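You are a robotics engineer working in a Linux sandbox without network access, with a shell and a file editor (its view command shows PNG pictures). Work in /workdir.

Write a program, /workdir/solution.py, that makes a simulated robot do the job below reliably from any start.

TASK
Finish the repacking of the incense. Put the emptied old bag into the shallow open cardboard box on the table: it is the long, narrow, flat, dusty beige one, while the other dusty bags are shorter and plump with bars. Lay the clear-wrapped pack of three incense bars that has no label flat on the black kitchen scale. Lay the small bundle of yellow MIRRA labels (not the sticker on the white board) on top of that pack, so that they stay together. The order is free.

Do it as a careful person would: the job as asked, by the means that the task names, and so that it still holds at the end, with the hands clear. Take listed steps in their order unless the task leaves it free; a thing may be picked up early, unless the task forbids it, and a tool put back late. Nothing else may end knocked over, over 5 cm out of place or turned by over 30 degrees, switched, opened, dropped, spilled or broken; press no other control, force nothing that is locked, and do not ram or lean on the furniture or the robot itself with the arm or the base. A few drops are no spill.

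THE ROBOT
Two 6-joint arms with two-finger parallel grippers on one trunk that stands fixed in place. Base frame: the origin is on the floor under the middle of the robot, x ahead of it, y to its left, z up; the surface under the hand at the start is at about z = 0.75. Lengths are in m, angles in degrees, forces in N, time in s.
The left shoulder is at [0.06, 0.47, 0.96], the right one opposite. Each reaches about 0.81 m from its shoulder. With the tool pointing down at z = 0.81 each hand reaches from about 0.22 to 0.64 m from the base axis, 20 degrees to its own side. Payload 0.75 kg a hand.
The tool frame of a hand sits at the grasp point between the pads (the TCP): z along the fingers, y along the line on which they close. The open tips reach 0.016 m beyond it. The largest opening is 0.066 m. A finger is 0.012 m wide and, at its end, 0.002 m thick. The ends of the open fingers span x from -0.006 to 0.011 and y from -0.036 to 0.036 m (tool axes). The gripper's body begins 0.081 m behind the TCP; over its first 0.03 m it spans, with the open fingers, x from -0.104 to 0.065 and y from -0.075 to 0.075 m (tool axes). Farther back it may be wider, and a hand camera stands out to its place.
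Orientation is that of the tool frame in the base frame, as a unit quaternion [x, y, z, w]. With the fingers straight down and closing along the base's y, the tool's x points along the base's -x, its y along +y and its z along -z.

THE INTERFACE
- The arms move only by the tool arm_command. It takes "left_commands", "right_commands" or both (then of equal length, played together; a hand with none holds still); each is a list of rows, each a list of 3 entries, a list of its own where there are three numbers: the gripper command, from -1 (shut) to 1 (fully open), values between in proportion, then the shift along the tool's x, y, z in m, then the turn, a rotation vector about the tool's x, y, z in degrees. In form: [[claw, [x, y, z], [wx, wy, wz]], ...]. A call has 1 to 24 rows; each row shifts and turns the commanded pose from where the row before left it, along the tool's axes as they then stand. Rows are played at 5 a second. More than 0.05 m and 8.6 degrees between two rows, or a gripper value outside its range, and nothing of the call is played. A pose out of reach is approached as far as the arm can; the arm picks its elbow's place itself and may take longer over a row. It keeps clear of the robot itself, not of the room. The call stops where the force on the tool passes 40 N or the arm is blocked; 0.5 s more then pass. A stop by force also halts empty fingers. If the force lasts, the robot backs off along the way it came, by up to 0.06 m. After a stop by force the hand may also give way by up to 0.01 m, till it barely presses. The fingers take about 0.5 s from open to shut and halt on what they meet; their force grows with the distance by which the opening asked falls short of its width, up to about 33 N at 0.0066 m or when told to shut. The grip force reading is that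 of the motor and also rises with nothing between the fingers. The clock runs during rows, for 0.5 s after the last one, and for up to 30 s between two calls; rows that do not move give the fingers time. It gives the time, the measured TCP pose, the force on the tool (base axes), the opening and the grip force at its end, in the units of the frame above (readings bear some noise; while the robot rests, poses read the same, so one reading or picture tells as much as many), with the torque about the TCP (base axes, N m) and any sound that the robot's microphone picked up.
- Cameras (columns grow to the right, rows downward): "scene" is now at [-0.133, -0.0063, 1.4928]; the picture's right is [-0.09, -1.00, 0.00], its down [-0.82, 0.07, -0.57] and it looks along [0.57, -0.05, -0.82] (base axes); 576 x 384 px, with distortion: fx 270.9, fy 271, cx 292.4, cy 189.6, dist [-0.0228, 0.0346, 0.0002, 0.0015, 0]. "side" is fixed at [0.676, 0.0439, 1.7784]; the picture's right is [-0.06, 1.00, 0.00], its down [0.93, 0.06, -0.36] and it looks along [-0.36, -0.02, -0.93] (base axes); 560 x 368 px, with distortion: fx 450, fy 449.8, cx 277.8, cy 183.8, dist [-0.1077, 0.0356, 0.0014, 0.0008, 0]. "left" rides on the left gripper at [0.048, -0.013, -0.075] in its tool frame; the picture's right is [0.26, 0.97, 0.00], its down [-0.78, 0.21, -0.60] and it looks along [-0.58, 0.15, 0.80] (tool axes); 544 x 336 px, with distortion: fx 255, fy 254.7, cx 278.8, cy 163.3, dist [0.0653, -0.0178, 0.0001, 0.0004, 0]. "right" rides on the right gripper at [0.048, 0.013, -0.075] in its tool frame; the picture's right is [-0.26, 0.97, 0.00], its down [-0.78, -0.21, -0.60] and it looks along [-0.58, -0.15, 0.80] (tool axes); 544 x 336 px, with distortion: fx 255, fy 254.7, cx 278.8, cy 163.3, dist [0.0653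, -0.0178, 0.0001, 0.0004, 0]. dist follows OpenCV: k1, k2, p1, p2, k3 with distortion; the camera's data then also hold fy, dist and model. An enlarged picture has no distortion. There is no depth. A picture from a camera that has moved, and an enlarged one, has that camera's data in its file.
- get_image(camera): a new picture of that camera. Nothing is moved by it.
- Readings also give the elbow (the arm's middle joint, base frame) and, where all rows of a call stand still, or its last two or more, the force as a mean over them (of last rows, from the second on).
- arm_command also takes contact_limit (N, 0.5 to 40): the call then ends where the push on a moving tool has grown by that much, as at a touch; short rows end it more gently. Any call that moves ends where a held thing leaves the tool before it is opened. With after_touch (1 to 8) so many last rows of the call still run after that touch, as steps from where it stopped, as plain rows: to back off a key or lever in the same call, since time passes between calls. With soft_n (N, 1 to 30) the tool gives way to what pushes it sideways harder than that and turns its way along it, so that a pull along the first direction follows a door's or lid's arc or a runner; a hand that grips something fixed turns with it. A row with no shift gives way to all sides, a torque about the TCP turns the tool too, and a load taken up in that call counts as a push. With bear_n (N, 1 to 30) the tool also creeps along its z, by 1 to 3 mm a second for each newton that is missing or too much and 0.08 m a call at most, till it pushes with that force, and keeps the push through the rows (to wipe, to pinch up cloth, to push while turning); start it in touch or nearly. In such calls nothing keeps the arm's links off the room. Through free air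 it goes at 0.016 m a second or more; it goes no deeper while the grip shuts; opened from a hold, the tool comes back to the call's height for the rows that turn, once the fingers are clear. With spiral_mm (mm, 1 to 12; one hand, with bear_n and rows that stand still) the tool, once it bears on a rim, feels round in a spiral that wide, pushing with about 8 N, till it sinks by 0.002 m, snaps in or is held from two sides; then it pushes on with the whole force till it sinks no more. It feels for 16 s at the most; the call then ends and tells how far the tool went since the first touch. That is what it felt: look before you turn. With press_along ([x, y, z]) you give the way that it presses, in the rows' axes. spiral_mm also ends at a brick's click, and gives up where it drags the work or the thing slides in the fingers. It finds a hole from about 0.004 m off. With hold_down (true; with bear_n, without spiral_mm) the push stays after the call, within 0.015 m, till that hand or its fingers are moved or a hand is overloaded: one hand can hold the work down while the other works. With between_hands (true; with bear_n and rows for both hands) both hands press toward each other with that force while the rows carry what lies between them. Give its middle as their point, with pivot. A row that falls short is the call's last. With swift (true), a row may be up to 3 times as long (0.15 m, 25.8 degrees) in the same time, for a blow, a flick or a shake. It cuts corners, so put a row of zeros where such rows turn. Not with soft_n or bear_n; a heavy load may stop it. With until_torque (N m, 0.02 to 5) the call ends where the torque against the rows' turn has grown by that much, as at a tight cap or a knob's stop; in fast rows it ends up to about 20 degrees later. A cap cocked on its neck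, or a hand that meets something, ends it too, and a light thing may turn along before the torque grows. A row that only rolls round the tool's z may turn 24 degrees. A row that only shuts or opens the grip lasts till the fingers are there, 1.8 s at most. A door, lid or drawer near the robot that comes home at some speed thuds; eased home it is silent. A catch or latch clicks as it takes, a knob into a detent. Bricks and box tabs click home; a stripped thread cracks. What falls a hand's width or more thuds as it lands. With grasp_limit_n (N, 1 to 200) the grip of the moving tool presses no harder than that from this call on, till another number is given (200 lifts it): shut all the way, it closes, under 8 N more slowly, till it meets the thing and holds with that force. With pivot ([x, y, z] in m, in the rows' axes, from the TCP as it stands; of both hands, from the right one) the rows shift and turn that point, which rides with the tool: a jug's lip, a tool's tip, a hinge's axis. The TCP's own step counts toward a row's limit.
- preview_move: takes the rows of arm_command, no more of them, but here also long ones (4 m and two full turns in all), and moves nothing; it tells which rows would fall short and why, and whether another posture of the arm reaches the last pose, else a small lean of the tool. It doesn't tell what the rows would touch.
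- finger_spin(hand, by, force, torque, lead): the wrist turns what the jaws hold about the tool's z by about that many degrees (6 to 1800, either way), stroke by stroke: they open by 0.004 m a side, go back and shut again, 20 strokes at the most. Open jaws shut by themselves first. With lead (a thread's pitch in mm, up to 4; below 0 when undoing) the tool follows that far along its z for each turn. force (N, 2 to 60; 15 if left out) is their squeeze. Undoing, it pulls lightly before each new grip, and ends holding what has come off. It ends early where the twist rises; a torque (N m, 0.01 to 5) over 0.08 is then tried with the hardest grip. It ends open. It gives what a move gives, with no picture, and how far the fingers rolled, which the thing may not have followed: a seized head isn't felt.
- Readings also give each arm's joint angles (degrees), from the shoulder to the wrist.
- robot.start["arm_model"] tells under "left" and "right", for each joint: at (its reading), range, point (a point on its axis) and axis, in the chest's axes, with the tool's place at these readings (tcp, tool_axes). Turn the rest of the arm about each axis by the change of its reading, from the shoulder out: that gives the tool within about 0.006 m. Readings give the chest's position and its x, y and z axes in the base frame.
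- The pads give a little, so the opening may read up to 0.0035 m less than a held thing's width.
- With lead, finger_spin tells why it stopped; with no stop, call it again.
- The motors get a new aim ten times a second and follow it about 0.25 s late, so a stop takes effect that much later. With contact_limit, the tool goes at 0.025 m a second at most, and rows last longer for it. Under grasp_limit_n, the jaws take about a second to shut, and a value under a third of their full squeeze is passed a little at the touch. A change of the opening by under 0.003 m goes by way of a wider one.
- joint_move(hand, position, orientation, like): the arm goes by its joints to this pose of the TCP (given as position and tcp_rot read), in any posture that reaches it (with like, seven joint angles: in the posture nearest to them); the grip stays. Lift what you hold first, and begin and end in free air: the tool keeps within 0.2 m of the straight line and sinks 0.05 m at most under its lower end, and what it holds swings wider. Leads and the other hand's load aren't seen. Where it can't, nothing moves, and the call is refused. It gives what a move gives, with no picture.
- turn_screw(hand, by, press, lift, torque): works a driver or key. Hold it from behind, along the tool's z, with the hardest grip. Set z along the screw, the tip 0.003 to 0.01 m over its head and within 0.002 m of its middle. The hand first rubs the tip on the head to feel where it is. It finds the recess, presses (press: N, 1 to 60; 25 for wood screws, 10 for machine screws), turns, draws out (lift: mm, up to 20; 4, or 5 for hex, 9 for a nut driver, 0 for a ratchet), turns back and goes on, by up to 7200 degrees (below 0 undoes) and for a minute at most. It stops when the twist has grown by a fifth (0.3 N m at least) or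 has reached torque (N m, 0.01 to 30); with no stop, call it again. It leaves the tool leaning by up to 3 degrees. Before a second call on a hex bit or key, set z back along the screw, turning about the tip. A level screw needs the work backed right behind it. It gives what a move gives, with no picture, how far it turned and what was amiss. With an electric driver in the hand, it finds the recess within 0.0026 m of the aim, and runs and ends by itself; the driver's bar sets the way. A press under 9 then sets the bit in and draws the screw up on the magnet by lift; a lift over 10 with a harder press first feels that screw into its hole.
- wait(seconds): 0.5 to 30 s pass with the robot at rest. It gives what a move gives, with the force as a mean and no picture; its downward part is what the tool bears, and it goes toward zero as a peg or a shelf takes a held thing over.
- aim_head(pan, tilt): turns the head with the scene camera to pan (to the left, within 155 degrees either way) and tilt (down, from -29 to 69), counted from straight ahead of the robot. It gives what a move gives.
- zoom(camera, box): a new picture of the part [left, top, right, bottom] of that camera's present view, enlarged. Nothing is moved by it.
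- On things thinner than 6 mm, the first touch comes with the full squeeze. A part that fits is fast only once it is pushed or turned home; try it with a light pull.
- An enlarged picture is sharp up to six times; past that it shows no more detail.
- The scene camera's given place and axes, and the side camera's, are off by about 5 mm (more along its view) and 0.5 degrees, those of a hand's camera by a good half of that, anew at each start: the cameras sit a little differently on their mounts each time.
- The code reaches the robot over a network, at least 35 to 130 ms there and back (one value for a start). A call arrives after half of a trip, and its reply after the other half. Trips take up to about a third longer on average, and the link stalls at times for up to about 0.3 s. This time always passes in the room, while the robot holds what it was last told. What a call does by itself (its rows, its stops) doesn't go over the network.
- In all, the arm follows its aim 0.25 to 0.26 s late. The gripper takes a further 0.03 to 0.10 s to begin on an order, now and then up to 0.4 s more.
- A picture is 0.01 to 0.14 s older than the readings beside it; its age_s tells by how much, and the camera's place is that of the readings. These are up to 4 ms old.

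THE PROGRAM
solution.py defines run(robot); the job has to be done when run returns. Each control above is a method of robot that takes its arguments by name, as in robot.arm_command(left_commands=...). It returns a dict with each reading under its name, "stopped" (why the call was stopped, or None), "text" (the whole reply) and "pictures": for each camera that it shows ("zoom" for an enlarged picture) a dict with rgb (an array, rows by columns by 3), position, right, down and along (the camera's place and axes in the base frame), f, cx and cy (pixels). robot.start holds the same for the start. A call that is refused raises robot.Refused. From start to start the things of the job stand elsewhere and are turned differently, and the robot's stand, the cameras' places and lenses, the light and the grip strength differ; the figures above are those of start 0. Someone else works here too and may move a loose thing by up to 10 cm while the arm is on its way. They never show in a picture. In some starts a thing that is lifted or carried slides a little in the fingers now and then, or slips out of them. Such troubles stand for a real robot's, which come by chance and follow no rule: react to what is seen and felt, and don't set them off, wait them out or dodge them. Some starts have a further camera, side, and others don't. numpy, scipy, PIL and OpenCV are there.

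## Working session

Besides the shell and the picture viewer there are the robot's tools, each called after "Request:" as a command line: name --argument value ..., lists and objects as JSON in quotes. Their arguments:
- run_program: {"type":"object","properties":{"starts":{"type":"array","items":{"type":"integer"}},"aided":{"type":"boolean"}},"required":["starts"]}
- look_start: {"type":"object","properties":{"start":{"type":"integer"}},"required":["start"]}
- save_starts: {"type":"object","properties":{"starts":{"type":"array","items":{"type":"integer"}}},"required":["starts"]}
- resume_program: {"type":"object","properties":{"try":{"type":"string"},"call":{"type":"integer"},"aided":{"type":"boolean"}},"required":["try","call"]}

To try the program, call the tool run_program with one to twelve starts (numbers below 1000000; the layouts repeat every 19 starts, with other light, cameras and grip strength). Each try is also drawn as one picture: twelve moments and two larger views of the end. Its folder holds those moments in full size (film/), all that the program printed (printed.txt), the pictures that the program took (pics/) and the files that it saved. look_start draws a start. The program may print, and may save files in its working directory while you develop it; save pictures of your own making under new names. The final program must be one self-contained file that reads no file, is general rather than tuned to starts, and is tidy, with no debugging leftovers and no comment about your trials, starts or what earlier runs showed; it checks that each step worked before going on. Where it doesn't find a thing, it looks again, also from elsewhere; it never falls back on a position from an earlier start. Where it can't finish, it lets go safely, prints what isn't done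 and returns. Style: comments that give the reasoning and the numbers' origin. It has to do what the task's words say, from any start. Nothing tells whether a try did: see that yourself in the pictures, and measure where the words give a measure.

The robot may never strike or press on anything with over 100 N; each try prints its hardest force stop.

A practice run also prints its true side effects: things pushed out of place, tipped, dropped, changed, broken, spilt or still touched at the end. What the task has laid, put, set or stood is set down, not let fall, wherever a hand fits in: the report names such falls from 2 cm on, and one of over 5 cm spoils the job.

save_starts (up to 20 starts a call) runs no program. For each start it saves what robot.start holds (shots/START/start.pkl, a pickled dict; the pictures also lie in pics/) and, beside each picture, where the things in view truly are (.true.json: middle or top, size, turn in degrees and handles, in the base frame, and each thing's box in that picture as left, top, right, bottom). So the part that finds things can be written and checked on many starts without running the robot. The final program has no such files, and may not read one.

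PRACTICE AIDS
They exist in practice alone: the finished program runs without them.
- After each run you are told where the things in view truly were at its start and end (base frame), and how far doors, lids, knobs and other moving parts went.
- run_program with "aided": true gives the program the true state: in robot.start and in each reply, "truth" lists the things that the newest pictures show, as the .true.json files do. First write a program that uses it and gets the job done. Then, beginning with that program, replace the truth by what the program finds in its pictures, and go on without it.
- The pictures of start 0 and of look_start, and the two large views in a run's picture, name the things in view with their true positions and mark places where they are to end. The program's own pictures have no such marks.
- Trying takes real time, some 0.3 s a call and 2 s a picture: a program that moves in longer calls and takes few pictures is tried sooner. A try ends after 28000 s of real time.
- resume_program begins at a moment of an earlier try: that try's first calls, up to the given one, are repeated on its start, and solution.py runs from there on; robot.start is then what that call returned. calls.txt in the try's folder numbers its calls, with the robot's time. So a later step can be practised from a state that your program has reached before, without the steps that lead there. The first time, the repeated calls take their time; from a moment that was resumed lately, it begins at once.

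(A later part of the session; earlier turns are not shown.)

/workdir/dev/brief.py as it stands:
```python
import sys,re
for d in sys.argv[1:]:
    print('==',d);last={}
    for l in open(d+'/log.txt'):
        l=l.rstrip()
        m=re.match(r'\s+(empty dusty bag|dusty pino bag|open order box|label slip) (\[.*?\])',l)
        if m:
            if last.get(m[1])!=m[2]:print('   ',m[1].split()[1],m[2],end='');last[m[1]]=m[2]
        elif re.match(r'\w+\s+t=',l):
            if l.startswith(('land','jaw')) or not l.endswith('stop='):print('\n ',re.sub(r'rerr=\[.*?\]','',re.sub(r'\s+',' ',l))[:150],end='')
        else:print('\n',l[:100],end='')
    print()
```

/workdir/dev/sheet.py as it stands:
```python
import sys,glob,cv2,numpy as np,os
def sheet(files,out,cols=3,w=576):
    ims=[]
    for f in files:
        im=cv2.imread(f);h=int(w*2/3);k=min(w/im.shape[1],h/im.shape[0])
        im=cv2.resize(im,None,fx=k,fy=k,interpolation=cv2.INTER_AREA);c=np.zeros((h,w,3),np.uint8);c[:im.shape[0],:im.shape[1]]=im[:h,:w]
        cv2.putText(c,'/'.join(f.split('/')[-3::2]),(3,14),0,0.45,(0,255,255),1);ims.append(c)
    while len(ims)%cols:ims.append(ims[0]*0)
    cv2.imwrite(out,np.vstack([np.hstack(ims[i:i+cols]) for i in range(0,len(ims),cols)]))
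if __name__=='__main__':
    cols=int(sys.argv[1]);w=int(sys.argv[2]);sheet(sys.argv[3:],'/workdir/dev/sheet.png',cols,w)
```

Request:
run_program --starts '[24,25,26,28,29,30,32,36,37]' --aided true

```text
start 24: the program ran to its end; ended at 19 s after 31 calls; force stops 1, the hardest at 40 N; side effects: bag pino bar2 was pushed out of place; bag pino bar1 was pushed out of place; bag pino bar1 is still touched; bag pino bar2 is still touched; old bag is still touched; bag pino is still touched; picture: runs/008_start24/film.png
truly, at the start (base frame, m): empty dusty bag middle [0.504, 0.067, 0.756]; order box top [0.418, 0.226, 0.756], turned -89.0 degrees; unlabelled incense pack middle [0.36, -0.135, 0.756], turned 94.0 degrees; kitchen scale pan top [0.468, -0.3, 0.768], turned -90.0 degrees; bundle of mirra labels middle [0.626, -0.117, 0.755], turned -89.0 degrees; kitchen scale tare button middle [0.364, -0.355, 0.769], slid to -0.0 (shut 0.0, open 0.002); kitchen scale middle [0.45, -0.3, 0.759], turned -90.0 degrees; open order box middle [0.418, 0.226, 0.787], turned -89.0 degrees; label slip middle [0.479, 0.065, 0.751], its own corners [[0.455, 0.074, 0.751], [0.456, 0.053, 0.751], [0.504, 0.057, 0.751], [0.502, 0.078, 0.751]], 100% lying open; packing tape roll middle [0.387, -0.471, 0.774], turned -90.0 degrees
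truly, at the end (base frame, m): empty dusty bag middle [0.354, 0.045, 0.764]; order box top [0.418, 0.226, 0.756], turned -89.0 degrees; unlabelled incense pack middle [0.36, -0.135, 0.756], turned 94.0 degrees; kitchen scale pan top [0.468, -0.3, 0.768], turned -90.0 degrees; bundle of mirra labels middle [0.626, -0.117, 0.755], turned -89.0 degrees; pino incense bar middle [0.547, 0.045, 0.758], turned -95.0 degrees; pino incense bar middle [0.548, 0.03, 0.757], turned -95.0 degrees; dusty pino bag middle [0.555, 0.037, 0.759]; pino label slip middle [0.567, 0.037, 0.768], its own corners [[0.545, 0.051, 0.764], [0.542, 0.024, 0.763], [0.589, 0.02, 0.763], [0.591, 0.052, 0.77]], 100% lying open; tape strip middle [0.25, -0.021, 0.75], turned -84.0 degrees; label slip middle [0.337, 0.047, 0.768], its own corners [[0.313, 0.053, 0.775], [0.314, 0.035, 0.764], [0.362, 0.041, 0.761], [0.36, 0.059, 0.771]], 100% lying open; open order box middle [0.418, 0.226, 0.787], turned -89.0 degrees; rosa incense bar middle [0.787, 0.014, 0.756], turned -84.0 degrees; rosa incense bar middle [0.791, 0.0, 0.756], turned -84.0 degrees; canela incense bar middle [0.782, -0.045, 0.758], turned -83.0 degrees; dusty rosa bag middle [0.802, 0.008, 0.757]
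truly, parts that move: kitchen scale tare button slides from 0 (shut) to 2 (open) mm: -0 at the start, -0 to -0 on the way, -0 at the end

start 25: the program crashed; ended at 8 s after 9 calls; force stops 0; side effects: old bag is still touched; picture: runs/008_start25/film.png
truly, at the start (base frame, m): empty dusty bag middle [0.504, 0.066, 0.756]; order box top [0.418, 0.226, 0.756], turned -89.0 degrees; unlabelled incense pack middle [0.384, -0.078, 0.756], turned 66.0 degrees; kitchen scale pan top [0.468, -0.3, 0.768], turned -90.0 degrees; bundle of mirra labels middle [0.561, -0.073, 0.755], turned -55.0 degrees; open order box middle [0.418, 0.226, 0.787], turned -89.0 degrees; kitchen scale tare button middle [0.364, -0.355, 0.769], slid to -0.0 (shut 0.0, open 0.002); kitchen scale middle [0.45, -0.3, 0.759], turned -90.0 degrees; label slip middle [0.479, 0.065, 0.751], its own corners [[0.455, 0.074, 0.751], [0.456, 0.053, 0.751], [0.504, 0.057, 0.751], [0.502, 0.077, 0.751]], 100% lying open; packing tape roll middle [0.387, -0.471, 0.774], turned -90.0 degrees; sealed bundle of cellophane bags middle [0.404, 0.421, 0.752], its own corners [[0.294, 0.518, 0.753], [0.262, 0.456, 0.753], [0.514, 0.324, 0.752], [0.547, 0.387, 0.753]], 100% lying open; new cellophane bag middle [0.399, 0.427, 0.755]; pino incense bar middle [0.69, 0.055, 0.756], turned -82.0 degrees; pino incense bar middle [0.695, 0.039, 0.756], turned -82.0 degrees; dusty pino bag middle [0.705, 0.049, 0.757]
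truly, at the end (base frame, m): empty dusty bag middle [0.359, 0.058, 0.766]; order box top [0.418, 0.226, 0.756], turned -89.0 degrees; unlabelled incense pack middle [0.384, -0.078, 0.756], turned 66.0 degrees; kitchen scale pan top [0.468, -0.3, 0.768], turned -90.0 degrees; bundle of mirra labels middle [0.561, -0.073, 0.755], turned -55.0 degrees; tape strip middle [0.25, 0.035, 0.75], turned -90.0 degrees; tape strip middle [0.25, -0.021, 0.75], turned -84.0 degrees; label slip middle [0.366, 0.061, 0.759], its own corners [[0.341, 0.071, 0.763], [0.342, 0.05, 0.761], [0.39, 0.052, 0.756], [0.389, 0.073, 0.757]], 100% lying open; open order box middle [0.418, 0.226, 0.787], turned -89.0 degrees; dark brown glass tumbler middle [0.66, 0.375, 0.825], turned -90.0 degrees; sealed bundle of cellophane bags middle [0.404, 0.421, 0.752], its own corners [[0.294, 0.518, 0.753], [0.262, 0.456, 0.753], [0.514, 0.324, 0.752], [0.547, 0.387, 0.753]], 100% lying open; new cellophane bag middle [0.399, 0.427, 0.755]; wooden lattice trivet middle [0.66, 0.375, 0.756], turned -66.0 degrees; crumpled empty bag middle [0.459, 0.482, 0.757]; pino incense bar middle [0.545, 0.046, 0.756], turned -81.0 degrees; pino label slip middle [0.573, 0.044, 0.762], its own corners [[0.547, 0.059, 0.762], [0.55, 0.025, 0.762], [0.598, 0.03, 0.762], [0.595, 0.064, 0.762]], 100% lying open
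truly, parts that move: kitchen scale tare button slides from 0 (shut) to 2 (open) mm: -0 at the start, -0 to -0 on the way, -0 at the end
Traceback (most recent call last):
  File "solution.py", line 107, in run
    cs=np.array(t['corners']);o=np.argsort(cs[:,0]);ne=cs[o[:2]].mean(0);fe=cs[o[2:]].mean(0);d=(fe-ne)/np.linalg.norm(fe-ne)
                ~^^^^^^^^^^^
TypeError: 'NoneType' object is not subscriptable

start 26: the program ran to its end; ended at 16 s after 32 calls; force stops 1, the hardest at 40 N; side effects: bag pino bar2 was pushed out of place; bag pino bar1 was pushed out of place; bag pino was pushed out of place; bag pino slip was pushed out of place; old bag is still touched; bag pino is still touched; picture: runs/008_start26/film.png
truly, at the start (base frame, m): empty dusty bag middle [0.504, 0.067, 0.756]; order box top [0.418, 0.226, 0.756], turned -89.0 degrees; unlabelled incense pack middle [0.403, -0.077, 0.756], turned -54.0 degrees; kitchen scale pan top [0.468, -0.3, 0.768], turned -90.0 degrees; bundle of mirra labels middle [0.545, -0.071, 0.755], turned 111.0 degrees; open order box middle [0.418, 0.226, 0.787], turned -89.0 degrees; label slip middle [0.479, 0.065, 0.751], its own corners [[0.455, 0.074, 0.751], [0.456, 0.053, 0.751], [0.504, 0.057, 0.751], [0.502, 0.078, 0.751]], 100% lying open; kitchen scale tare button middle [0.364, -0.355, 0.769], slid to -0.0 (shut 0.0, open 0.002); kitchen scale middle [0.45, -0.3, 0.759], turned -90.0 degrees; sealed bundle of cellophane bags middle [0.404, 0.421, 0.752], its own corners [[0.294, 0.518, 0.753], [0.261, 0.456, 0.753], [0.514, 0.325, 0.752], [0.547, 0.387, 0.753]], 100% lying open; new cellophane bag middle [0.399, 0.427, 0.755]; pino incense bar middle [0.69, 0.055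, 0.756], turned -82.0 degrees; packing tape roll middle [0.387, -0.471, 0.774], turned -90.0 degrees; pino incense bar middle [0.695, 0.04, 0.756], turned -82.0 degrees; dusty pino bag middle [0.705, 0.049, 0.757]
truly, at the end (base frame, m): empty dusty bag middle [0.454, 0.038, 0.757]; order box top [0.419, 0.231, 0.756], turned -89.0 degrees; unlabelled incense pack middle [0.403, -0.077, 0.756], turned -54.0 degrees; kitchen scale pan top [0.468, -0.3, 0.768], turned -90.0 degrees; bundle of mirra labels middle [0.545, -0.071, 0.755], turned 111.0 degrees; pino incense bar middle [0.65, 0.042, 0.759], turned -72.0 degrees; dusty pino bag middle [0.659, 0.036, 0.758]; pino incense bar middle [0.657, 0.024, 0.756], turned -74.0 degrees; pino label slip middle [0.702, 0.051, 0.768], its own corners [[0.674, 0.059, 0.767], [0.685, 0.028, 0.767], [0.73, 0.044, 0.766], [0.719, 0.075, 0.767]], 100% lying open; label slip middle [0.43, 0.042, 0.759], its own corners [[0.406, 0.053, 0.762], [0.405, 0.034, 0.753], [0.453, 0.032, 0.755], [0.454, 0.05, 0.763]], 100% lying open; rosa incense bar middle [0.787, 0.014, 0.756], turned -84.0 degrees; rosa incense bar middle [0.791, 0.0, 0.756], turned -84.0 degrees; canela incense bar middle [0.782, -0.045, 0.758], turned -83.0 degrees; dusty rosa bag middle [0.802, 0.008, 0.757]; canela incense bar middle [0.786, -0.059, 0.758], turned -83.0 degrees; dusty canela bag middle [0.796, -0.051, 0.759]
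truly, parts that move: kitchen scale tare button slides from 0 (shut) to 2 (open) mm: -0 at the start, -0 to -0 on the way, -0 at the end

start 28: the program ran to its end; ended at 20 s after 32 calls; force stops 0; side effects: bag pino bar2 was pushed out of place; bag pino bar1 was pushed out of place; bag pino was pushed out of place; bag pino slip was pushed out of place; old bag is still touched; bag pino is still touched; picture: runs/008_start28/film.png
truly, at the start (base frame, m): empty dusty bag middle [0.504, 0.066, 0.756]; order box top [0.418, 0.226, 0.756], turned -89.0 degrees; unlabelled incense pack middle [0.375, -0.096, 0.756], turned -2.0 degrees; kitchen scale pan top [0.468, -0.3, 0.768], turned -90.0 degrees; bundle of mirra labels middle [0.622, -0.085, 0.755], turned -9.0 degrees; open order box middle [0.418, 0.226, 0.787], turned -89.0 degrees; label slip middle [0.479, 0.065, 0.751], its own corners [[0.455, 0.074, 0.751], [0.456, 0.053, 0.751], [0.504, 0.057, 0.751], [0.502, 0.077, 0.751]], 100% lying open; kitchen scale tare button middle [0.364, -0.355, 0.769], slid to -0.0 (shut 0.0, open 0.002); sealed bundle of cellophane bags middle [0.404, 0.421, 0.752], its own corners [[0.294, 0.518, 0.753], [0.262, 0.456, 0.753], [0.514, 0.324, 0.752], [0.547, 0.387, 0.753]], 100% lying open; new cellophane bag middle [0.399, 0.427, 0.755]; kitchen scale middle [0.45, -0.3, 0.759], turned -90.0 degrees; pino incense bar middle [0.69, 0.055, 0.756], turned -82.0 degrees; pino incense bar middle [0.695, 0.039, 0.756], turned -82.0 degrees
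truly, at the end (base frame, m): empty dusty bag middle [0.375, 0.067, 0.755]; order box top [0.418, 0.226, 0.756], turned -89.0 degrees; unlabelled incense pack middle [0.375, -0.096, 0.756], turned -2.0 degrees; kitchen scale pan top [0.468, -0.3, 0.768], turned -90.0 degrees; bundle of mirra labels middle [0.622, -0.085, 0.755], turned -9.0 degrees; tape strip middle [0.25, 0.035, 0.75], turned -90.0 degrees; pino incense bar middle [0.603, 0.065, 0.756], turned -84.0 degrees; dusty pino bag middle [0.575, 0.069, 0.758]; pino incense bar middle [0.587, 0.078, 0.756], turned -84.0 degrees; tape strip middle [0.25, 0.086, 0.75], turned -96.0 degrees; pino label slip middle [0.64, 0.075, 0.762], its own corners [[0.615, 0.091, 0.762], [0.617, 0.057, 0.762], [0.665, 0.059, 0.762], [0.663, 0.093, 0.762]], 100% lying open; tape strip middle [0.25, -0.021, 0.75], turned -84.0 degrees; label slip middle [0.362, 0.067, 0.752], its own corners [[0.337, 0.074, 0.752], [0.339, 0.054, 0.752], [0.387, 0.059, 0.753], [0.384, 0.08, 0.753]], 100% lying open; rosa incense bar middle [0.787, 0.014, 0.756], turned -84.0 degrees; rosa incense bar middle [0.791, 0.0, 0.756], turned -84.0 degrees; canela incense bar middle [0.782, -0.045, 0.758], turned -83.0 degrees
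truly, parts that move: kitchen scale tare button slides from 0 (shut) to 2 (open) mm: -0 at the start, -0 to -0 on the way, -0 at the end

start 29: the program ran to its end; ended at 22 s after 33 calls; force stops 1, the hardest at 40 N; side effects: bag pino bar2 was pushed out of place; bag rosa bar2 was pushed out of place; bag pino bar1 was pushed out of place; bag rosa bar1 was pushed out of place; bag canela bar2 was pushed out of place; bag canela bar1 was pushed out of place; picture: runs/008_start29/film.png
truly, at the start (base frame, m): empty dusty bag middle [0.504, 0.066, 0.756]; order box top [0.418, 0.226, 0.756], turned -89.0 degrees; unlabelled incense pack middle [0.394, -0.082, 0.756], turned -29.0 degrees; kitchen scale pan top [0.468, -0.3, 0.768], turned -90.0 degrees; bundle of mirra labels middle [0.544, -0.059, 0.755], turned -165.0 degrees; open order box middle [0.418, 0.226, 0.787], turned -89.0 degrees; label slip middle [0.479, 0.065, 0.751], its own corners [[0.455, 0.074, 0.751], [0.456, 0.053, 0.751], [0.504, 0.057, 0.751], [0.502, 0.077, 0.751]], 100% lying open; kitchen scale tare button middle [0.364, -0.355, 0.769], slid to -0.0 (shut 0.0, open 0.002); kitchen scale middle [0.45, -0.3, 0.759], turned -90.0 degrees; sealed bundle of cellophane bags middle [0.404, 0.421, 0.752], its own corners [[0.294, 0.518, 0.753], [0.262, 0.456, 0.753], [0.514, 0.324, 0.752], [0.547, 0.387, 0.753]], 100% lying open; new cellophane bag middle [0.399, 0.427, 0.755]; pino incense bar middle [0.69, 0.055, 0.756], turned -82.0 degrees; pino incense bar middle [0.695, 0.039, 0.756], turned -82.0 degrees; dusty pino bag middle [0.705, 0.049, 0.757]
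truly, at the end (base frame, m): empty dusty bag middle [0.464, 0.018, 0.755]; order box top [0.418, 0.226, 0.756], turned -89.0 degrees; unlabelled incense pack middle [0.394, -0.082, 0.756], turned -29.0 degrees; kitchen scale pan top [0.468, -0.3, 0.768], turned -90.0 degrees; bundle of mirra labels middle [0.544, -0.059, 0.755], turned -165.0 degrees; dusty pino bag middle [0.657, -0.032, 0.758]; pino incense bar middle [0.659, -0.027, 0.758], turned 58.0 degrees; pino incense bar middle [0.662, -0.044, 0.757], turned -119.0 degrees; label slip middle [0.442, 0.023, 0.755], its own corners [[0.419, 0.03, 0.762], [0.418, 0.018, 0.756], [0.466, 0.016, 0.755], [0.466, 0.024, 0.761]], 69% lying open; pino label slip middle [0.693, -0.05, 0.764], its own corners [[0.677, -0.03, 0.757], [0.667, -0.05, 0.763], [0.709, -0.074, 0.763], [0.719, -0.054, 0.757]], 82% lying open; rosa incense bar middle [0.747, -0.089, 0.756], turned -62.0 degrees; dusty rosa bag middle [0.759, -0.084, 0.76]; rosa incense bar middle [0.755, -0.1, 0.756], turned -62.0 degrees; canela incense bar middle [0.772, -0.108, 0.758], turned -62.0 degrees; open order box middle [0.418, 0.226, 0.787], turned -89.0 degrees; canela incense bar middle [0.795, 0.109, 0.756], turned -79.0 degrees
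truly, parts that move: kitchen scale tare button slides from 0 (shut) to 2 (open) mm: -0 at the start, -0 to -0 on the way, -0 at the end

start 30: the program ran to its end; ended at 20 s after 33 calls; force stops 0; side effects: bag pino was pushed out of place; old bag is still touched; bag pino is still touched; picture: runs/008_start30/film.png
truly, at the start (base frame, m): empty dusty bag middle [0.504, 0.067, 0.756]; order box top [0.418, 0.226, 0.756], turned -89.0 degrees; unlabelled incense pack middle [0.404, -0.146, 0.756], turned 92.0 degrees; kitchen scale pan top [0.468, -0.3, 0.768], turned -90.0 degrees; bundle of mirra labels middle [0.457, -0.076, 0.755], turned 95.0 degrees; label slip middle [0.479, 0.065, 0.751], its own corners [[0.455, 0.074, 0.751], [0.456, 0.053, 0.751], [0.504, 0.057, 0.751], [0.502, 0.078, 0.751]], 100% lying open; open order box middle [0.418, 0.226, 0.787], turned -89.0 degrees; kitchen scale middle [0.45, -0.3, 0.759], turned -90.0 degrees; kitchen scale tare button middle [0.364, -0.355, 0.769], slid to -0.0 (shut 0.0, open 0.002); packing tape roll middle [0.387, -0.471, 0.774], turned -90.0 degrees; pino incense bar middle [0.69, 0.055, 0.756], turned -82.0 degrees; pino incense bar middle [0.695, 0.04, 0.756], turned -82.0 degrees; dusty pino bag middle [0.705, 0.049, 0.757]; sealed bundle of cellophane bags middle [0.404, 0.421, 0.752], its own corners [[0.294, 0.518, 0.753], [0.261, 0.456, 0.753], [0.514, 0.325, 0.752], [0.547, 0.387, 0.753]], 100% lying open; new cellophane bag middle [0.399, 0.427, 0.755]
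truly, at the end (base frame, m): empty dusty bag middle [0.425, 0.045, 0.762]; order box top [0.416, 0.234, 0.756], turned -90.0 degrees; unlabelled incense pack middle [0.404, -0.146, 0.756], turned 92.0 degrees; kitchen scale pan top [0.468, -0.3, 0.768], turned -90.0 degrees; bundle of mirra labels middle [0.457, -0.076, 0.755], turned 95.0 degrees; tape strip middle [0.25, 0.035, 0.75], turned -90.0 degrees; tape strip middle [0.25, 0.086, 0.75], turned -96.0 degrees; dusty pino bag middle [0.629, 0.038, 0.757]; pino incense bar middle [0.633, 0.027, 0.757], turned -86.0 degrees; pino incense bar middle [0.639, 0.048, 0.756], turned -83.0 degrees; label slip middle [0.395, 0.046, 0.764], its own corners [[0.372, 0.052, 0.771], [0.371, 0.036, 0.763], [0.419, 0.037, 0.759], [0.419, 0.055, 0.766]], 100% lying open; pino label slip middle [0.686, 0.041, 0.763], its own corners [[0.66, 0.055, 0.763], [0.665, 0.022, 0.763], [0.712, 0.028, 0.763], [0.708, 0.061, 0.763]], 100% lying open; open order box middle [0.416, 0.233, 0.787], turned -90.0 degrees; rosa incense bar middle [0.787, 0.014, 0.756], turned -84.0 degrees; rosa incense bar middle [0.791, 0.0, 0.756], turned -84.0 degrees; canela incense bar middle [0.782, -0.045, 0.758], turned -83.0 degrees
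truly, parts that move: kitchen scale tare button slides from 0 (shut) to 2 (open) mm: -0 at the start, -0 to -0 on the way, -0 at the end

start 32: the program ran to its end; ended at 19 s after 33 calls; force stops 1, the hardest at 40 N; side effects: bag pino bar2 was pushed out of place; bag pino was pushed out of place; old bag is still touched; bag pino is still touched; picture: runs/008_start32/film.png
truly, at the start (base frame, m): empty dusty bag middle [0.504, 0.066, 0.756]; order box top [0.418, 0.226, 0.756], turned -89.0 degrees; unlabelled incense pack middle [0.361, -0.134, 0.756], turned -84.0 degrees; kitchen scale pan top [0.468, -0.3, 0.768], turned -90.0 degrees; bundle of mirra labels middle [0.59, -0.117, 0.755], turned -73.0 degrees; kitchen scale middle [0.45, -0.3, 0.759], turned -90.0 degrees; kitchen scale tare button middle [0.364, -0.355, 0.769], slid to -0.0 (shut 0.0, open 0.002); open order box middle [0.418, 0.226, 0.787], turned -89.0 degrees; label slip middle [0.479, 0.065, 0.751], its own corners [[0.455, 0.074, 0.751], [0.456, 0.053, 0.751], [0.504, 0.057, 0.751], [0.502, 0.077, 0.751]], 100% lying open; packing tape roll middle [0.387, -0.471, 0.774], turned -90.0 degrees; sealed bundle of cellophane bags middle [0.404, 0.421, 0.752], its own corners [[0.294, 0.518, 0.753], [0.262, 0.456, 0.753], [0.514, 0.324, 0.752], [0.547, 0.387, 0.753]], 100% lying open; new cellophane bag middle [0.399, 0.427, 0.755]
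truly, at the end (base frame, m): empty dusty bag middle [0.435, 0.049, 0.768]; order box top [0.416, 0.226, 0.756], turned -90.0 degrees; unlabelled incense pack middle [0.361, -0.134, 0.756], turned -84.0 degrees; kitchen scale pan top [0.468, -0.3, 0.768], turned -90.0 degrees; bundle of mirra labels middle [0.59, -0.117, 0.755], turned -73.0 degrees; dusty pino bag middle [0.631, 0.034, 0.759]; pino incense bar middle [0.637, 0.022, 0.757], turned -98.0 degrees; tape strip middle [0.25, 0.086, 0.75], turned -96.0 degrees; pino incense bar middle [0.646, 0.036, 0.757], turned -98.0 degrees; label slip middle [0.413, 0.051, 0.769], its own corners [[0.389, 0.048, 0.776], [0.389, 0.043, 0.769], [0.437, 0.048, 0.765], [0.437, 0.051, 0.772]], 61% lying open; pino label slip middle [0.691, 0.031, 0.765], its own corners [[0.667, 0.048, 0.761], [0.666, 0.015, 0.769], [0.714, 0.013, 0.767], [0.715, 0.046, 0.759]], 100% lying open; open order box middle [0.416, 0.225, 0.787], turned -90.0 degrees; rosa incense bar middle [0.784, 0.005, 0.756], turned -76.0 degrees; rosa incense bar middle [0.789, -0.008, 0.756], turned -76.0 degrees; canela incense bar middle [0.79, 0.123, 0.756], turned -79.0 degrees; canela incense bar middle [0.795, 0.109, 0.756], turned -79.0 degrees
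truly, parts that move: kitchen scale tare button slides from 0 (shut) to 2 (open) mm: -0 at the start, -0 to -0 on the way, -0 at the end

start 36: the program ran to its end; ended at 22 s after 33 calls; force stops 0; side effects: bag pino was pushed out of place; old bag is still touched; bag pino is still touched; picture: runs/008_start36/film.png
truly, at the start (base frame, m): empty dusty bag middle [0.504, 0.066, 0.756]; order box top [0.418, 0.226, 0.756], turned -89.0 degrees; unlabelled incense pack middle [0.373, -0.108, 0.756], turned 0.0 degrees; kitchen scale pan top [0.468, -0.3, 0.768], turned -90.0 degrees; bundle of mirra labels middle [0.626, -0.227, 0.755], turned -9.0 degrees; tape strip middle [0.25, 0.035, 0.75], turned -90.0 degrees; tape strip middle [0.25, 0.086, 0.75], turned -96.0 degrees; kitchen scale tare button middle [0.364, -0.355, 0.769], slid to -0.0 (shut 0.0, open 0.002); kitchen scale middle [0.45, -0.3, 0.759], turned -90.0 degrees; open order box middle [0.418, 0.226, 0.787], turned -89.0 degrees; label slip middle [0.479, 0.065, 0.751], its own corners [[0.455, 0.074, 0.751], [0.456, 0.053, 0.751], [0.504, 0.057, 0.751], [0.502, 0.077, 0.751]], 100% lying open; packing tape roll middle [0.387, -0.471, 0.774], turned -90.0 degrees
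truly, at the end (base frame, m): empty dusty bag middle [0.45, 0.054, 0.758]; order box top [0.413, 0.228, 0.756], turned -90.0 degrees; unlabelled incense pack middle [0.373, -0.108, 0.756], turned 0.0 degrees; kitchen scale pan top [0.468, -0.3, 0.768], turned -90.0 degrees; bundle of mirra labels middle [0.626, -0.227, 0.755], turned -9.0 degrees; tape strip middle [0.25, 0.035, 0.75], turned -90.0 degrees; tape strip middle [0.25, 0.086, 0.75], turned -96.0 degrees; tape strip middle [0.25, -0.021, 0.75], turned -84.0 degrees; dusty pino bag middle [0.647, 0.056, 0.758]; pino incense bar middle [0.653, 0.048, 0.756], turned -88.0 degrees; pino incense bar middle [0.657, 0.063, 0.756], turned -88.0 degrees; pino label slip middle [0.707, 0.058, 0.762], its own corners [[0.682, 0.075, 0.762], [0.683, 0.041, 0.762], [0.731, 0.042, 0.762], [0.73, 0.076, 0.762]], 100% lying open; label slip middle [0.429, 0.054, 0.76], its own corners [[0.403, 0.058, 0.766], [0.407, 0.04, 0.756], [0.454, 0.05, 0.753], [0.451, 0.067, 0.765]], 100% lying open; open order box middle [0.413, 0.227, 0.787], turned -90.0 degrees; rosa incense bar middle [0.787, 0.014, 0.756], turned -84.0 degrees; canela incense bar middle [0.79, 0.123, 0.756], turned -79.0 degrees
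truly, parts that move: kitchen scale tare button slides from 0 (shut) to 2 (open) mm: -0 at the start, -0 to -0 on the way, -0 at the end

start 37: the program ran to its end; ended at 19 s after 31 calls; force stops 0; side effects: bag pino bar1 was pushed out of place; bag pino bar2 was pushed out of place; bag pino was pushed out of place; bag pino slip was pushed out of place; bag pino bar1 is still touched; bag pino bar2 is still touched; picture: runs/008_start37/film.png
truly, at the start (base frame, m): empty dusty bag middle [0.504, 0.066, 0.756]; order box top [0.418, 0.226, 0.756], turned -89.0 degrees; unlabelled incense pack middle [0.35, -0.104, 0.756], turned 110.0 degrees; kitchen scale pan top [0.468, -0.3, 0.768], turned -90.0 degrees; bundle of mirra labels middle [0.619, -0.182, 0.755], turned 106.0 degrees; open order box middle [0.418, 0.226, 0.787], turned -89.0 degrees; label slip middle [0.479, 0.065, 0.751], its own corners [[0.455, 0.074, 0.751], [0.456, 0.053, 0.751], [0.504, 0.057, 0.751], [0.502, 0.077, 0.751]], 100% lying open; kitchen scale tare button middle [0.364, -0.355, 0.769], slid to -0.0 (shut 0.0, open 0.002); kitchen scale middle [0.45, -0.3, 0.759], turned -90.0 degrees; sealed bundle of cellophane bags middle [0.404, 0.421, 0.752], its own corners [[0.294, 0.518, 0.753], [0.262, 0.456, 0.753], [0.514, 0.324, 0.752], [0.547, 0.387, 0.753]], 100% lying open
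truly, at the end (base frame, m): empty dusty bag middle [0.345, 0.083, 0.779]; order box top [0.418, 0.226, 0.756], turned -89.0 degrees; unlabelled incense pack middle [0.35, -0.104, 0.756], turned 110.0 degrees; kitchen scale pan top [0.468, -0.3, 0.768], turned -90.0 degrees; bundle of mirra labels middle [0.619, -0.182, 0.755], turned 106.0 degrees; pino incense bar middle [0.532, 0.034, 0.757], turned -97.0 degrees; pino incense bar middle [0.533, 0.019, 0.757], turned -97.0 degrees; dusty pino bag middle [0.538, 0.027, 0.757]; tape strip middle [0.25, 0.086, 0.75], turned -96.0 degrees; pino label slip middle [0.599, 0.025, 0.762], its own corners [[0.573, 0.036, 0.756], [0.577, 0.01, 0.763], [0.624, 0.012, 0.763], [0.62, 0.04, 0.752]], 91% lying open; tape strip middle [0.25, 0.035, 0.75], turned -90.0 degrees; label slip middle [0.332, 0.088, 0.781], its own corners [[0.313, 0.102, 0.79], [0.307, 0.089, 0.78], [0.351, 0.074, 0.77], [0.358, 0.089, 0.78]], 92% lying open; open order box middle [0.418, 0.226, 0.787], turned -89.0 degrees; rosa incense bar middle [0.787, 0.014, 0.756], turned -84.0 degrees; canela incense bar middle [0.782, -0.045, 0.758], turned -83.0 degrees; rosa incense bar middle [0.791, 0.0, 0.756], turned -84.0 degrees
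truly, parts that move: kitchen scale tare button slides from 0 (shut) to 2 (open) mm: -0 at the start, -0 to -0 on the way, -0 at the end
```

```bash
cd /workdir; python3 dev/brief.py runs/008_start{24,26,28,29,30,32,36,37} | sed 's/  */ /g' | cut -c1-190 | grep -v nominal
```

```text
== runs/008_start24

 Ax
 right 7
 land t=4.1 p=[0.3795 0.0563 0.7679] err=[ 3.0929 0.9584 -3.3213] F=[-3. -5.4 1.1] gap=0.0579 gf=0.0 stop=
 jaw t=5.5 p=[0.3789 0.0568 0.7727] err=[2.4929 1.4584 1.4787] F=[-17.3 -29.7 2.4] gap=0.0013 gf=32.9 stop=
 pinched dusty [0.499, 0.064, 0.758] pino [0.698, 0.048, 0.757] order [0.418, 0.226, 0.787] dusty [0.361, 0.049, 0.765] slip [0.367, 0.051, 0.758] pino [0.561, 0.036, 0.757]
 left [0.5421 0.0332 0.75 ] -4.6951535312339665 20
 land t=11.7 p=[0.54 0.033 0.7704] err=[ 0.9993 -0.4581 -2.3973] F=[ 11.7 -11. -0.9] gap=0.0653 gf=0.5 stop=
 jaw t=13.4 p=[0.5371 0.033 0.7702] err=[-1.9007 -0.4581 -2.5973] F=[ 14.3 -15.6 2.7] gap=0.0288 gf=32.4 stop=
 held dusty [0.362, 0.052, 0.771] pino [0.559, 0.037, 0.759] pino [0.559, 0.038, 0.759]
 L [0.5366 0.0325 0.7702] [ 12.3 -12.6 5.7] 0.0288
 pull dusty [0.356, 0.049, 0.768] pino [0.557, 0.038, 0.759] pino [0.557, 0.037, 0.759]
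 pull t=16.3 p=[0.2292 0.0356 0.7876] err=[ 32.7929 -9.7416 -18.6213] F=[ 0.9 -5. -0.4] gap=0.0013 gf=33.0 stop=stopped in row 2 (right hand): the for
 L [0.536 0.0333 0.7701] [-4.6 3.1 3.9] 0.0293
 pull dusty [0.355, 0.047, 0.766] pino [0.556, 0.037, 0.759]
 L [0.537 0.0351 0.7704] [-1.7 3.5 2.3] 0.0293
 pull dusty [0.355, 0.045, 0.764] pino [0.556, 0.038, 0.758]
 L [0.536 0.0345 0.7704] [-3.3 -3.2 6.2] 0.0294
 pull dusty [0.354, 0.045, 0.764] pino [0.555, 0.037, 0.759]
== runs/008_start26

 P1
 right 7
 land t=3.9 p=[0.3769 0.0552 0.7688] err=[ 0.4929 -0.1416 -2.4213] F=[-15.8 -27.5 1. ] gap=0.0581 gf=0.0 stop=
 jaw t=5.5 p=[0.3782 0.0564 0.774 ] err=[1.7929 1.0584 2.7787] F=[-18.2 -32.1 2.3] gap=0.0015 gf=32.8 stop=
 pinched dusty [0.495, 0.072, 0.757] pino [0.696, 0.049, 0.757] order [0.419, 0.23, 0.787]
 left [0.639 0.039 0.763] -36.66351307610209 38
 land t=9.0 p=[0.6392 0.0414 0.7816] err=[ 6.5214 -2.3056 29.2196] F=[ 9.1 -6. 9.7] gap=0.0 gf=26.2 stop=
 held dusty [0.496, 0.071, 0.757] pino [0.698, 0.048, 0.757]
 L [0.6376 0.0388 0.781 ] [ 7.1 -7. 12. ] 0.0
 pull dusty [0.489, 0.059, 0.756] pino [0.694, 0.048, 0.757] pino [0.694, 0.047, 0.757]
 L [0.6322 0.0327 0.7799] [ 0. -4.5 10.1] 0.0
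 pull dusty [0.469, 0.053, 0.757] pino [0.675, 0.047, 0.759]
 L [0.6276 0.0274 0.7796] [-3.3 -4. 11.9] 0.0
 pull dusty [0.461, 0.046, 0.757] pino [0.668, 0.043, 0.759]
 pull t=14.4 p=[0.3431 0.0317 0.7689] err=[ 66.6929 -23.6416 -32.3213] F=[ -3.7 -13.2 0.6] gap=0.0015 gf=33.0 stop=stopped in row 2 (right hand): the 
 L [0.6248 0.0236 0.7805] [-6.8 4.7 1. ] 0.0
 pull dusty [0.461, 0.041, 0.758] pino [0.665, 0.04, 0.758]
 L [0.6218 0.0204 0.7803] [-14.4 8.5 2.9] 0.0
 pull dusty [0.454, 0.038, 0.757] pino [0.659, 0.037, 0.758]
== runs/008_start28

 P2
 right 7
 land t=3.9 p=[0.3787 0.0547 0.7673] err=[ 2.2929 0.3584 -3.9213] F=[3.4 5.6 1.6] gap=0.0578 gf=0.0 stop=
 jaw t=9.5 p=[0.3784 0.0539 0.7703] err=[ 1.9929 -0.4416 -0.9213] F=[3.8 5.9 2.3] gap=0.0018 gf=12.1 stop=
 pinched dusty [0.5, 0.064, 0.757] pino [0.7, 0.049, 0.757] order [0.418, 0.226, 0.787]
 left [0.592 0.038 0.75 ] -39.07763697853353 26
 land t=13.0 p=[0.591 0.0391 0.7657] err=[ 2.7006 -1.905 16.4972] F=[-11.4 10.1 9.9] gap=0.0 gf=26.0 stop=
 held dusty [0.5, 0.064, 0.756] pino [0.7, 0.048, 0.757]
 L [0.5913 0.0388 0.7657] [-8.3 7. 12. ] 0.0
 pull dusty [0.477, 0.058, 0.756] pino [0.68, 0.051, 0.758]
 L [0.5913 0.0388 0.7657] [-7.2 7.4 11.6] 0.0
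 pull dusty [0.457, 0.055, 0.756] pino [0.659, 0.06, 0.759] pino [0.658, 0.06, 0.759]
 L [0.5914 0.0387 0.7657] [-6.8 6.7 11.3] 0.0
 pull dusty [0.424, 0.068, 0.755] pino [0.624, 0.069, 0.758]
 L [0.5914 0.0387 0.7657] [-6.6 6.4 11.2] 0.0
 pull dusty [0.399, 0.068, 0.755] pino [0.599, 0.069, 0.758] pino [0.598, 0.069, 0.758]
 L [0.5914 0.0387 0.7657] [-6.4 6.5 10.6] 0.0
 pull dusty [0.375, 0.067, 0.755] pino [0.575, 0.069, 0.758]
== runs/008_start29

 P3
 right 7
 land t=3.9 p=[0.378 0.0547 0.7664] err=[ 1.5929 0.3584 -4.8213] F=[ -8.2 -12.6 -1. ] gap=0.0577 gf=0.1 stop=
 jaw t=9.5 p=[0.379 0.054 0.7672] err=[ 2.5929 -0.3416 -4.0213] F=[-5.1 -9.7 0.6] gap=0.0015 gf=13.2 stop=
 pinched dusty [0.497, 0.066, 0.76] pino [0.697, 0.049, 0.757] order [0.418, 0.226, 0.787]
 left [0.616 0.03 0.75 ] -38.356925897418776 34
 land t=13.7 p=[0.6125 0.0344 0.7764] err=[1.8907 0.134 2.9843] F=[ 8.5 -5.6 1.5] gap=0.0399 gf=0.0 stop=
 jaw t=15.2 p=[0.6117 0.0343 0.7766] err=[1.0907 0.034 3.1843] F=[ 6.7 -4.1 3.1] gap=0.0143 gf=22.6 stop=
 held dusty [0.5, 0.056, 0.761] pino [0.684, -0.002, 0.758]
 L [0.6079 0.0301 0.7761] [-12.4 8.2 4.8] 0.014
 pull dusty [0.489, 0.043, 0.761] pino [0.679, -0.007, 0.758]
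 L [0.602 0.0234 0.7758] [-14. 6.1 7.1] 0.0139
 pull dusty [0.48, 0.036, 0.762] pino [0.671, -0.015, 0.758]
 L [0.5961 0.0172 0.7755] [-14.6 3.8 7.6] 0.0139
 pull dusty [0.471, 0.029, 0.762] pino [0.664, -0.022, 0.758]
 pull t=20.5 p=[0.3477 0.0299 0.7823] err=[ 71.2929 -24.4416 -18.9213] F=[ -6.1 -18.8 0.4] gap=0.0014 gf=13.1 stop=stopped in row 2 (right hand): the 
 L [0.593 0.013 0.776] [ 12.6 -11.8 0.1] 0.014
 pull dusty [0.472, 0.025, 0.762] pino [0.662, -0.026, 0.758]
 L [0.5878 0.0075 0.7755] [ 6.7 -11.4 1.3] 0.0142
 pull dusty [0.464, 0.018, 0.755] pino [0.657, -0.032, 0.758]
== runs/008_start30

 S8
 right 7
 land t=4.1 p=[0.3788 0.0582 0.7705] err=[ 2.3929 2.8584 -0.7213] F=[16.2 27.9 0.2] gap=0.0581 gf=1.0 stop=
 jaw t=5.3 p=[0.3771 0.0562 0.7698] err=[ 0.6929 0.8584 -1.4213] F=[13.8 24.3 2. ] gap=0.0016 gf=33.4 stop=
 pinched dusty [0.493, 0.068, 0.755] pino [0.694, 0.049, 0.758] order [0.418, 0.233, 0.787]
 left [0.576 0.072 0.75 ] -20 17
 land t=9.4 p=[0.5729 0.0705 0.7671] err=[-0.9507 -2.2823 -5.417 ] F=[-3.2 2.6 -0.1] gap=0.0529 gf=0.1 stop=
 jaw t=10.7 p=[0.5716 0.0712 0.7669] err=[-2.2507 -1.5823 -5.617 ] F=[ 1.7 -0.9 -0.2] gap=0.0076 gf=0.1 stop=
 held dusty [0.491, 0.067, 0.757] pino [0.688, 0.05, 0.758] order [0.416, 0.233, 0.787]
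 L [0.5699 0.069 0.7668] [ 0.6 -1.2 0.2] 0.0078
 pull dusty [0.475, 0.061, 0.759] pino [0.674, 0.048, 0.758] pino [0.673, 0.049, 0.758]
 L [0.5669 0.0655 0.7668] [-1.5 -2. 1.3] 0.0079
 pull dusty [0.46, 0.058, 0.76] pino [0.661, 0.048, 0.758]
 L [0.5627 0.0609 0.7666] [-2.9 -4.5 0.3] 0.008
 pull dusty [0.444, 0.055, 0.761] pino [0.646, 0.047, 0.758] pino [0.645, 0.047, 0.758]
 L [0.5581 0.0562 0.7668] [-4.3 -5.3 3.7] 0.0083
 pull dusty [0.433, 0.05, 0.761] pino [0.636, 0.043, 0.758] pino [0.636, 0.042, 0.758]
 L [0.5539 0.0522 0.7668] [-7. -7.8 4.5] 0.0083
 pull dusty [0.426, 0.045, 0.762] pino [0.63, 0.039, 0.758] pino [0.629, 0.038, 0.757]
== runs/008_start32

 S4
 right 7
 land t=4.0 p=[0.3791 0.0565 0.7694] err=[ 2.6929 2.1584 -1.8213] F=[-3.1 -5.2 0.2] gap=0.0581 gf=0.0 stop=
 jaw t=6.0 p=[0.3771 0.0546 0.769 ] err=[ 0.6929 0.2584 -2.2213] F=[ -7.6 -13.9 1.3] gap=0.0016 gf=28.1 stop=
 pinched dusty [0.494, 0.068, 0.757] pino [0.694, 0.049, 0.757] order [0.418, 0.226, 0.787]
 left [0.576 0.071 0.75 ] -20 18
 land t=9.8 p=[0.5751 0.0698 0.7703] err=[ 1.5118 -2.0778 -2.3161] F=[ 23.1 -17.8 0.8] gap=0.0531 gf=0.0 stop=
 jaw t=11.2 p=[0.5692 0.0664 0.7699] err=[-4.3882 -5.4778 -2.7161] F=[-2.7 0.5 1. ] gap=0.0038 gf=0.5 stop=
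 held dusty [0.492, 0.068, 0.76] pino [0.687, 0.05, 0.758] order [0.416, 0.225, 0.787]
 L [0.5692 0.0669 0.7699] [-1.4 -0.2 0.9] 0.0041
 pull dusty [0.477, 0.063, 0.766] pino [0.675, 0.052, 0.759] pino [0.674, 0.052, 0.759]
 L [0.5688 0.0668 0.7698] [-3.4 -2.1 0.8] 0.0045
 pull dusty [0.462, 0.061, 0.766] pino [0.66, 0.055, 0.759]
 L [0.5662 0.0646 0.7698] [-1. -3.6 4.9] 0.0047
 pull dusty [0.452, 0.058, 0.767] pino [0.651, 0.051, 0.759] pino [0.651, 0.05, 0.759]
 L [0.5603 0.0587 0.7698] [-2.2 -6.4 6.5] 0.0057
 pull dusty [0.44, 0.052, 0.767] pino [0.641, 0.046, 0.759] pino [0.641, 0.045, 0.759]
 pull t=18.8 p=[0.3136 0.0316 0.7903] err=[ 62.1929 -22.7416 -10.9213] F=[ -4.8 -15.2 0.2] gap=0.0016 gf=27.9 stop=stopped in row 2 (right hand): the 
 L [0.5554 0.0542 0.7697] [-13.4 10. 1.1] 0.0048
 pull dusty [0.435, 0.049, 0.768] pino [0.631, 0.034, 0.759]
== runs/008_start36

 S14
 right 7
 land t=3.9 p=[0.3801 0.0553 0.7685] err=[ 3.6929 0.9584 -2.7213] F=[2.1 1.9 1.8] gap=0.0582 gf=0.0 stop=
 jaw t=9.5 p=[0.3777 0.0551 0.7684] err=[ 1.2929 0.7584 -2.8213] F=[12.2 23.5 3. ] gap=0.002 gf=4.0 stop=
 pinched dusty [0.498, 0.066, 0.757] order [0.418, 0.226, 0.787]
 left [0.576 0.071 0.75 ] -20 18
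 land t=13.3 p=[0.5741 0.071 0.7671] err=[ 0.5118 -0.8778 -5.5161] F=[11.2 -8.3 -1.6] gap=0.0531 gf=0.0 stop=
 jaw t=14.4 p=[0.5762 0.077 0.7661] err=[ 2.6118 5.1222 -6.5161] F=[12.6 -7.5 -0.8] gap=0.0119 gf=0.8 stop=
 held dusty [0.497, 0.07, 0.759] pino [0.694, 0.052, 0.758] order [0.414, 0.227, 0.787]
 L [0.5732 0.0731 0.7664] [ 5.8 -3.2 -0.8] 0.0142
 pull dusty [0.476, 0.063, 0.764] pino [0.676, 0.053, 0.758] pino [0.675, 0.053, 0.758]
 L [0.5697 0.0691 0.7663] [ 3.7 -3.7 -2.1] 0.0171
 pull dusty [0.455, 0.059, 0.765] pino [0.655, 0.054, 0.758] order [0.413, 0.227, 0.787]
 L [0.5684 0.0678 0.7663] [ 2.7 -5.2 0.5] 0.0145
 pull dusty [0.446, 0.057, 0.763] pino [0.647, 0.056, 0.759]
 pull t=21.0 p=[0.2785 0.0473 0.7817] err=[ 2.0929 -7.0416 -19.5213] F=[-3.8 -8.6 -0.4] gap=0.0005 gf=0.0 stop=stopped in row 2 (right hand): the held
 L [0.5693 0.0694 0.7664] [-2.2 3. 1.9] 0.014
 pull dusty [0.45, 0.054, 0.758] pino [0.647, 0.056, 0.758]
 L [0.5694 0.0693 0.7665] [-3.3 2.7 1.1] 0.014
 pull
== runs/008_start37

 Afwd
 right 7
 land t=3.9 p=[0.379 0.0556 0.7655] err=[ 2.5929 1.2584 -5.7213] F=[16.6 28.3 -1.3] gap=0.0578 gf=0.0 stop=
 jaw t=5.5 p=[0.3786 0.0506 0.7648] err=[ 2.1929 -3.7416 -6.4213] F=[ -8.4 -16.2 0.3] gap=0.0018 gf=16.8 stop=
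 pinched dusty [0.494, 0.065, 0.759] pino [0.695, 0.049, 0.757] order [0.418, 0.226, 0.787] dusty [0.352, 0.054, 0.772] slip [0.329, 0.051, 0.77] pino [0.551, 0.04, 0.757]
 left [0.5319 0.0375 0.75 ] -5.8332486357757 16
 land t=11.5 p=[0.532 0.0347 0.7688] err=[ 2.102 -3.042 -3.6122] F=[ 23.6 -24.2 -1.9] gap=0.0661 gf=0.1 stop=
 jaw t=12.9 p=[0.5289 0.0379 0.7684] err=[-0.998 0.158 -4.0122] F=[-13.2 13.7 -1.1] gap=0.0291 gf=20.2 stop=
 held dusty [0.352, 0.053, 0.773] pino [0.546, 0.033, 0.758]
 L [0.5289 0.0377 0.7686] [-11.6 11.6 2.5] 0.029
 pull dusty [0.372, 0.056, 0.789]
 L [0.5294 0.0381 0.7688] [-9.8 10.3 1.2] 0.029
 pull dusty [0.389, 0.057, 0.79] pino [0.547, 0.033, 0.758]
 L [0.5294 0.0377 0.7691] [-8.5 8. 0. ] 0.0292
 pull dusty [0.367, 0.074, 0.783] pino [0.546, 0.033, 0.758]
 L [0.5232 0.033 0.7684] [ 2.7 -7.2 2.8] 0.0293
 pull dusty [0.346, 0.083, 0.779] pino [0.538, 0.027, 0.757]
```

```bash
cd /workdir; for s in 24 29 37; do ls runs/008_start$s/pics/*.png | xargs -n1 basename | tr '\n' ' '; echo; done; python3 dev/sheet.py 3 560 $(for s in 24 29 37; do ls runs/008_start$s/pics/*_left.png | tail -4 | head -3; done) $(ls runs/008_start37/pics/*_zoom.png | tail -6 | sed -n '1p;3p;5p')
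```

```text
000_left.png 000_right.png 000_scene.png 000_side.png 005_zoom.png 006_zoom.png 007_right.png 010_zoom.png 015_zoom.png 016_zoom.png 017_left.png 019_zoom.png 020_zoom.png 021_left.png 023_zoom.png 024_zoom.png 025_left.png 028_zoom.png 029_zoom.png 030_left.png 032_zoom.png 033_zoom.png 034_left.png 
000_left.png 000_right.png 000_scene.png 000_side.png 005_zoom.png 006_zoom.png 007_right.png 012_zoom.png 013_zoom.png 014_left.png 017_zoom.png 018_zoom.png 019_left.png 021_zoom.png 022_zoom.png 023_left.png 025_zoom.png 026_zoom.png 027_left.png 030_zoom.png 031_zoom.png 032_left.png 034_zoom.png 035_zoom.png 036_left.png 
000_left.png 000_right.png 000_scene.png 000_side.png 005_zoom.png 006_zoom.png 007_right.png 010_zoom.png 015_zoom.png 016_zoom.png 017_left.png 019_zoom.png 020_zoom.png 021_left.png 023_zoom.png 024_zoom.png 025_left.png 028_zoom.png 029_zoom.png 030_left.png 032_zoom.png 033_zoom.png 034_left.png 
```

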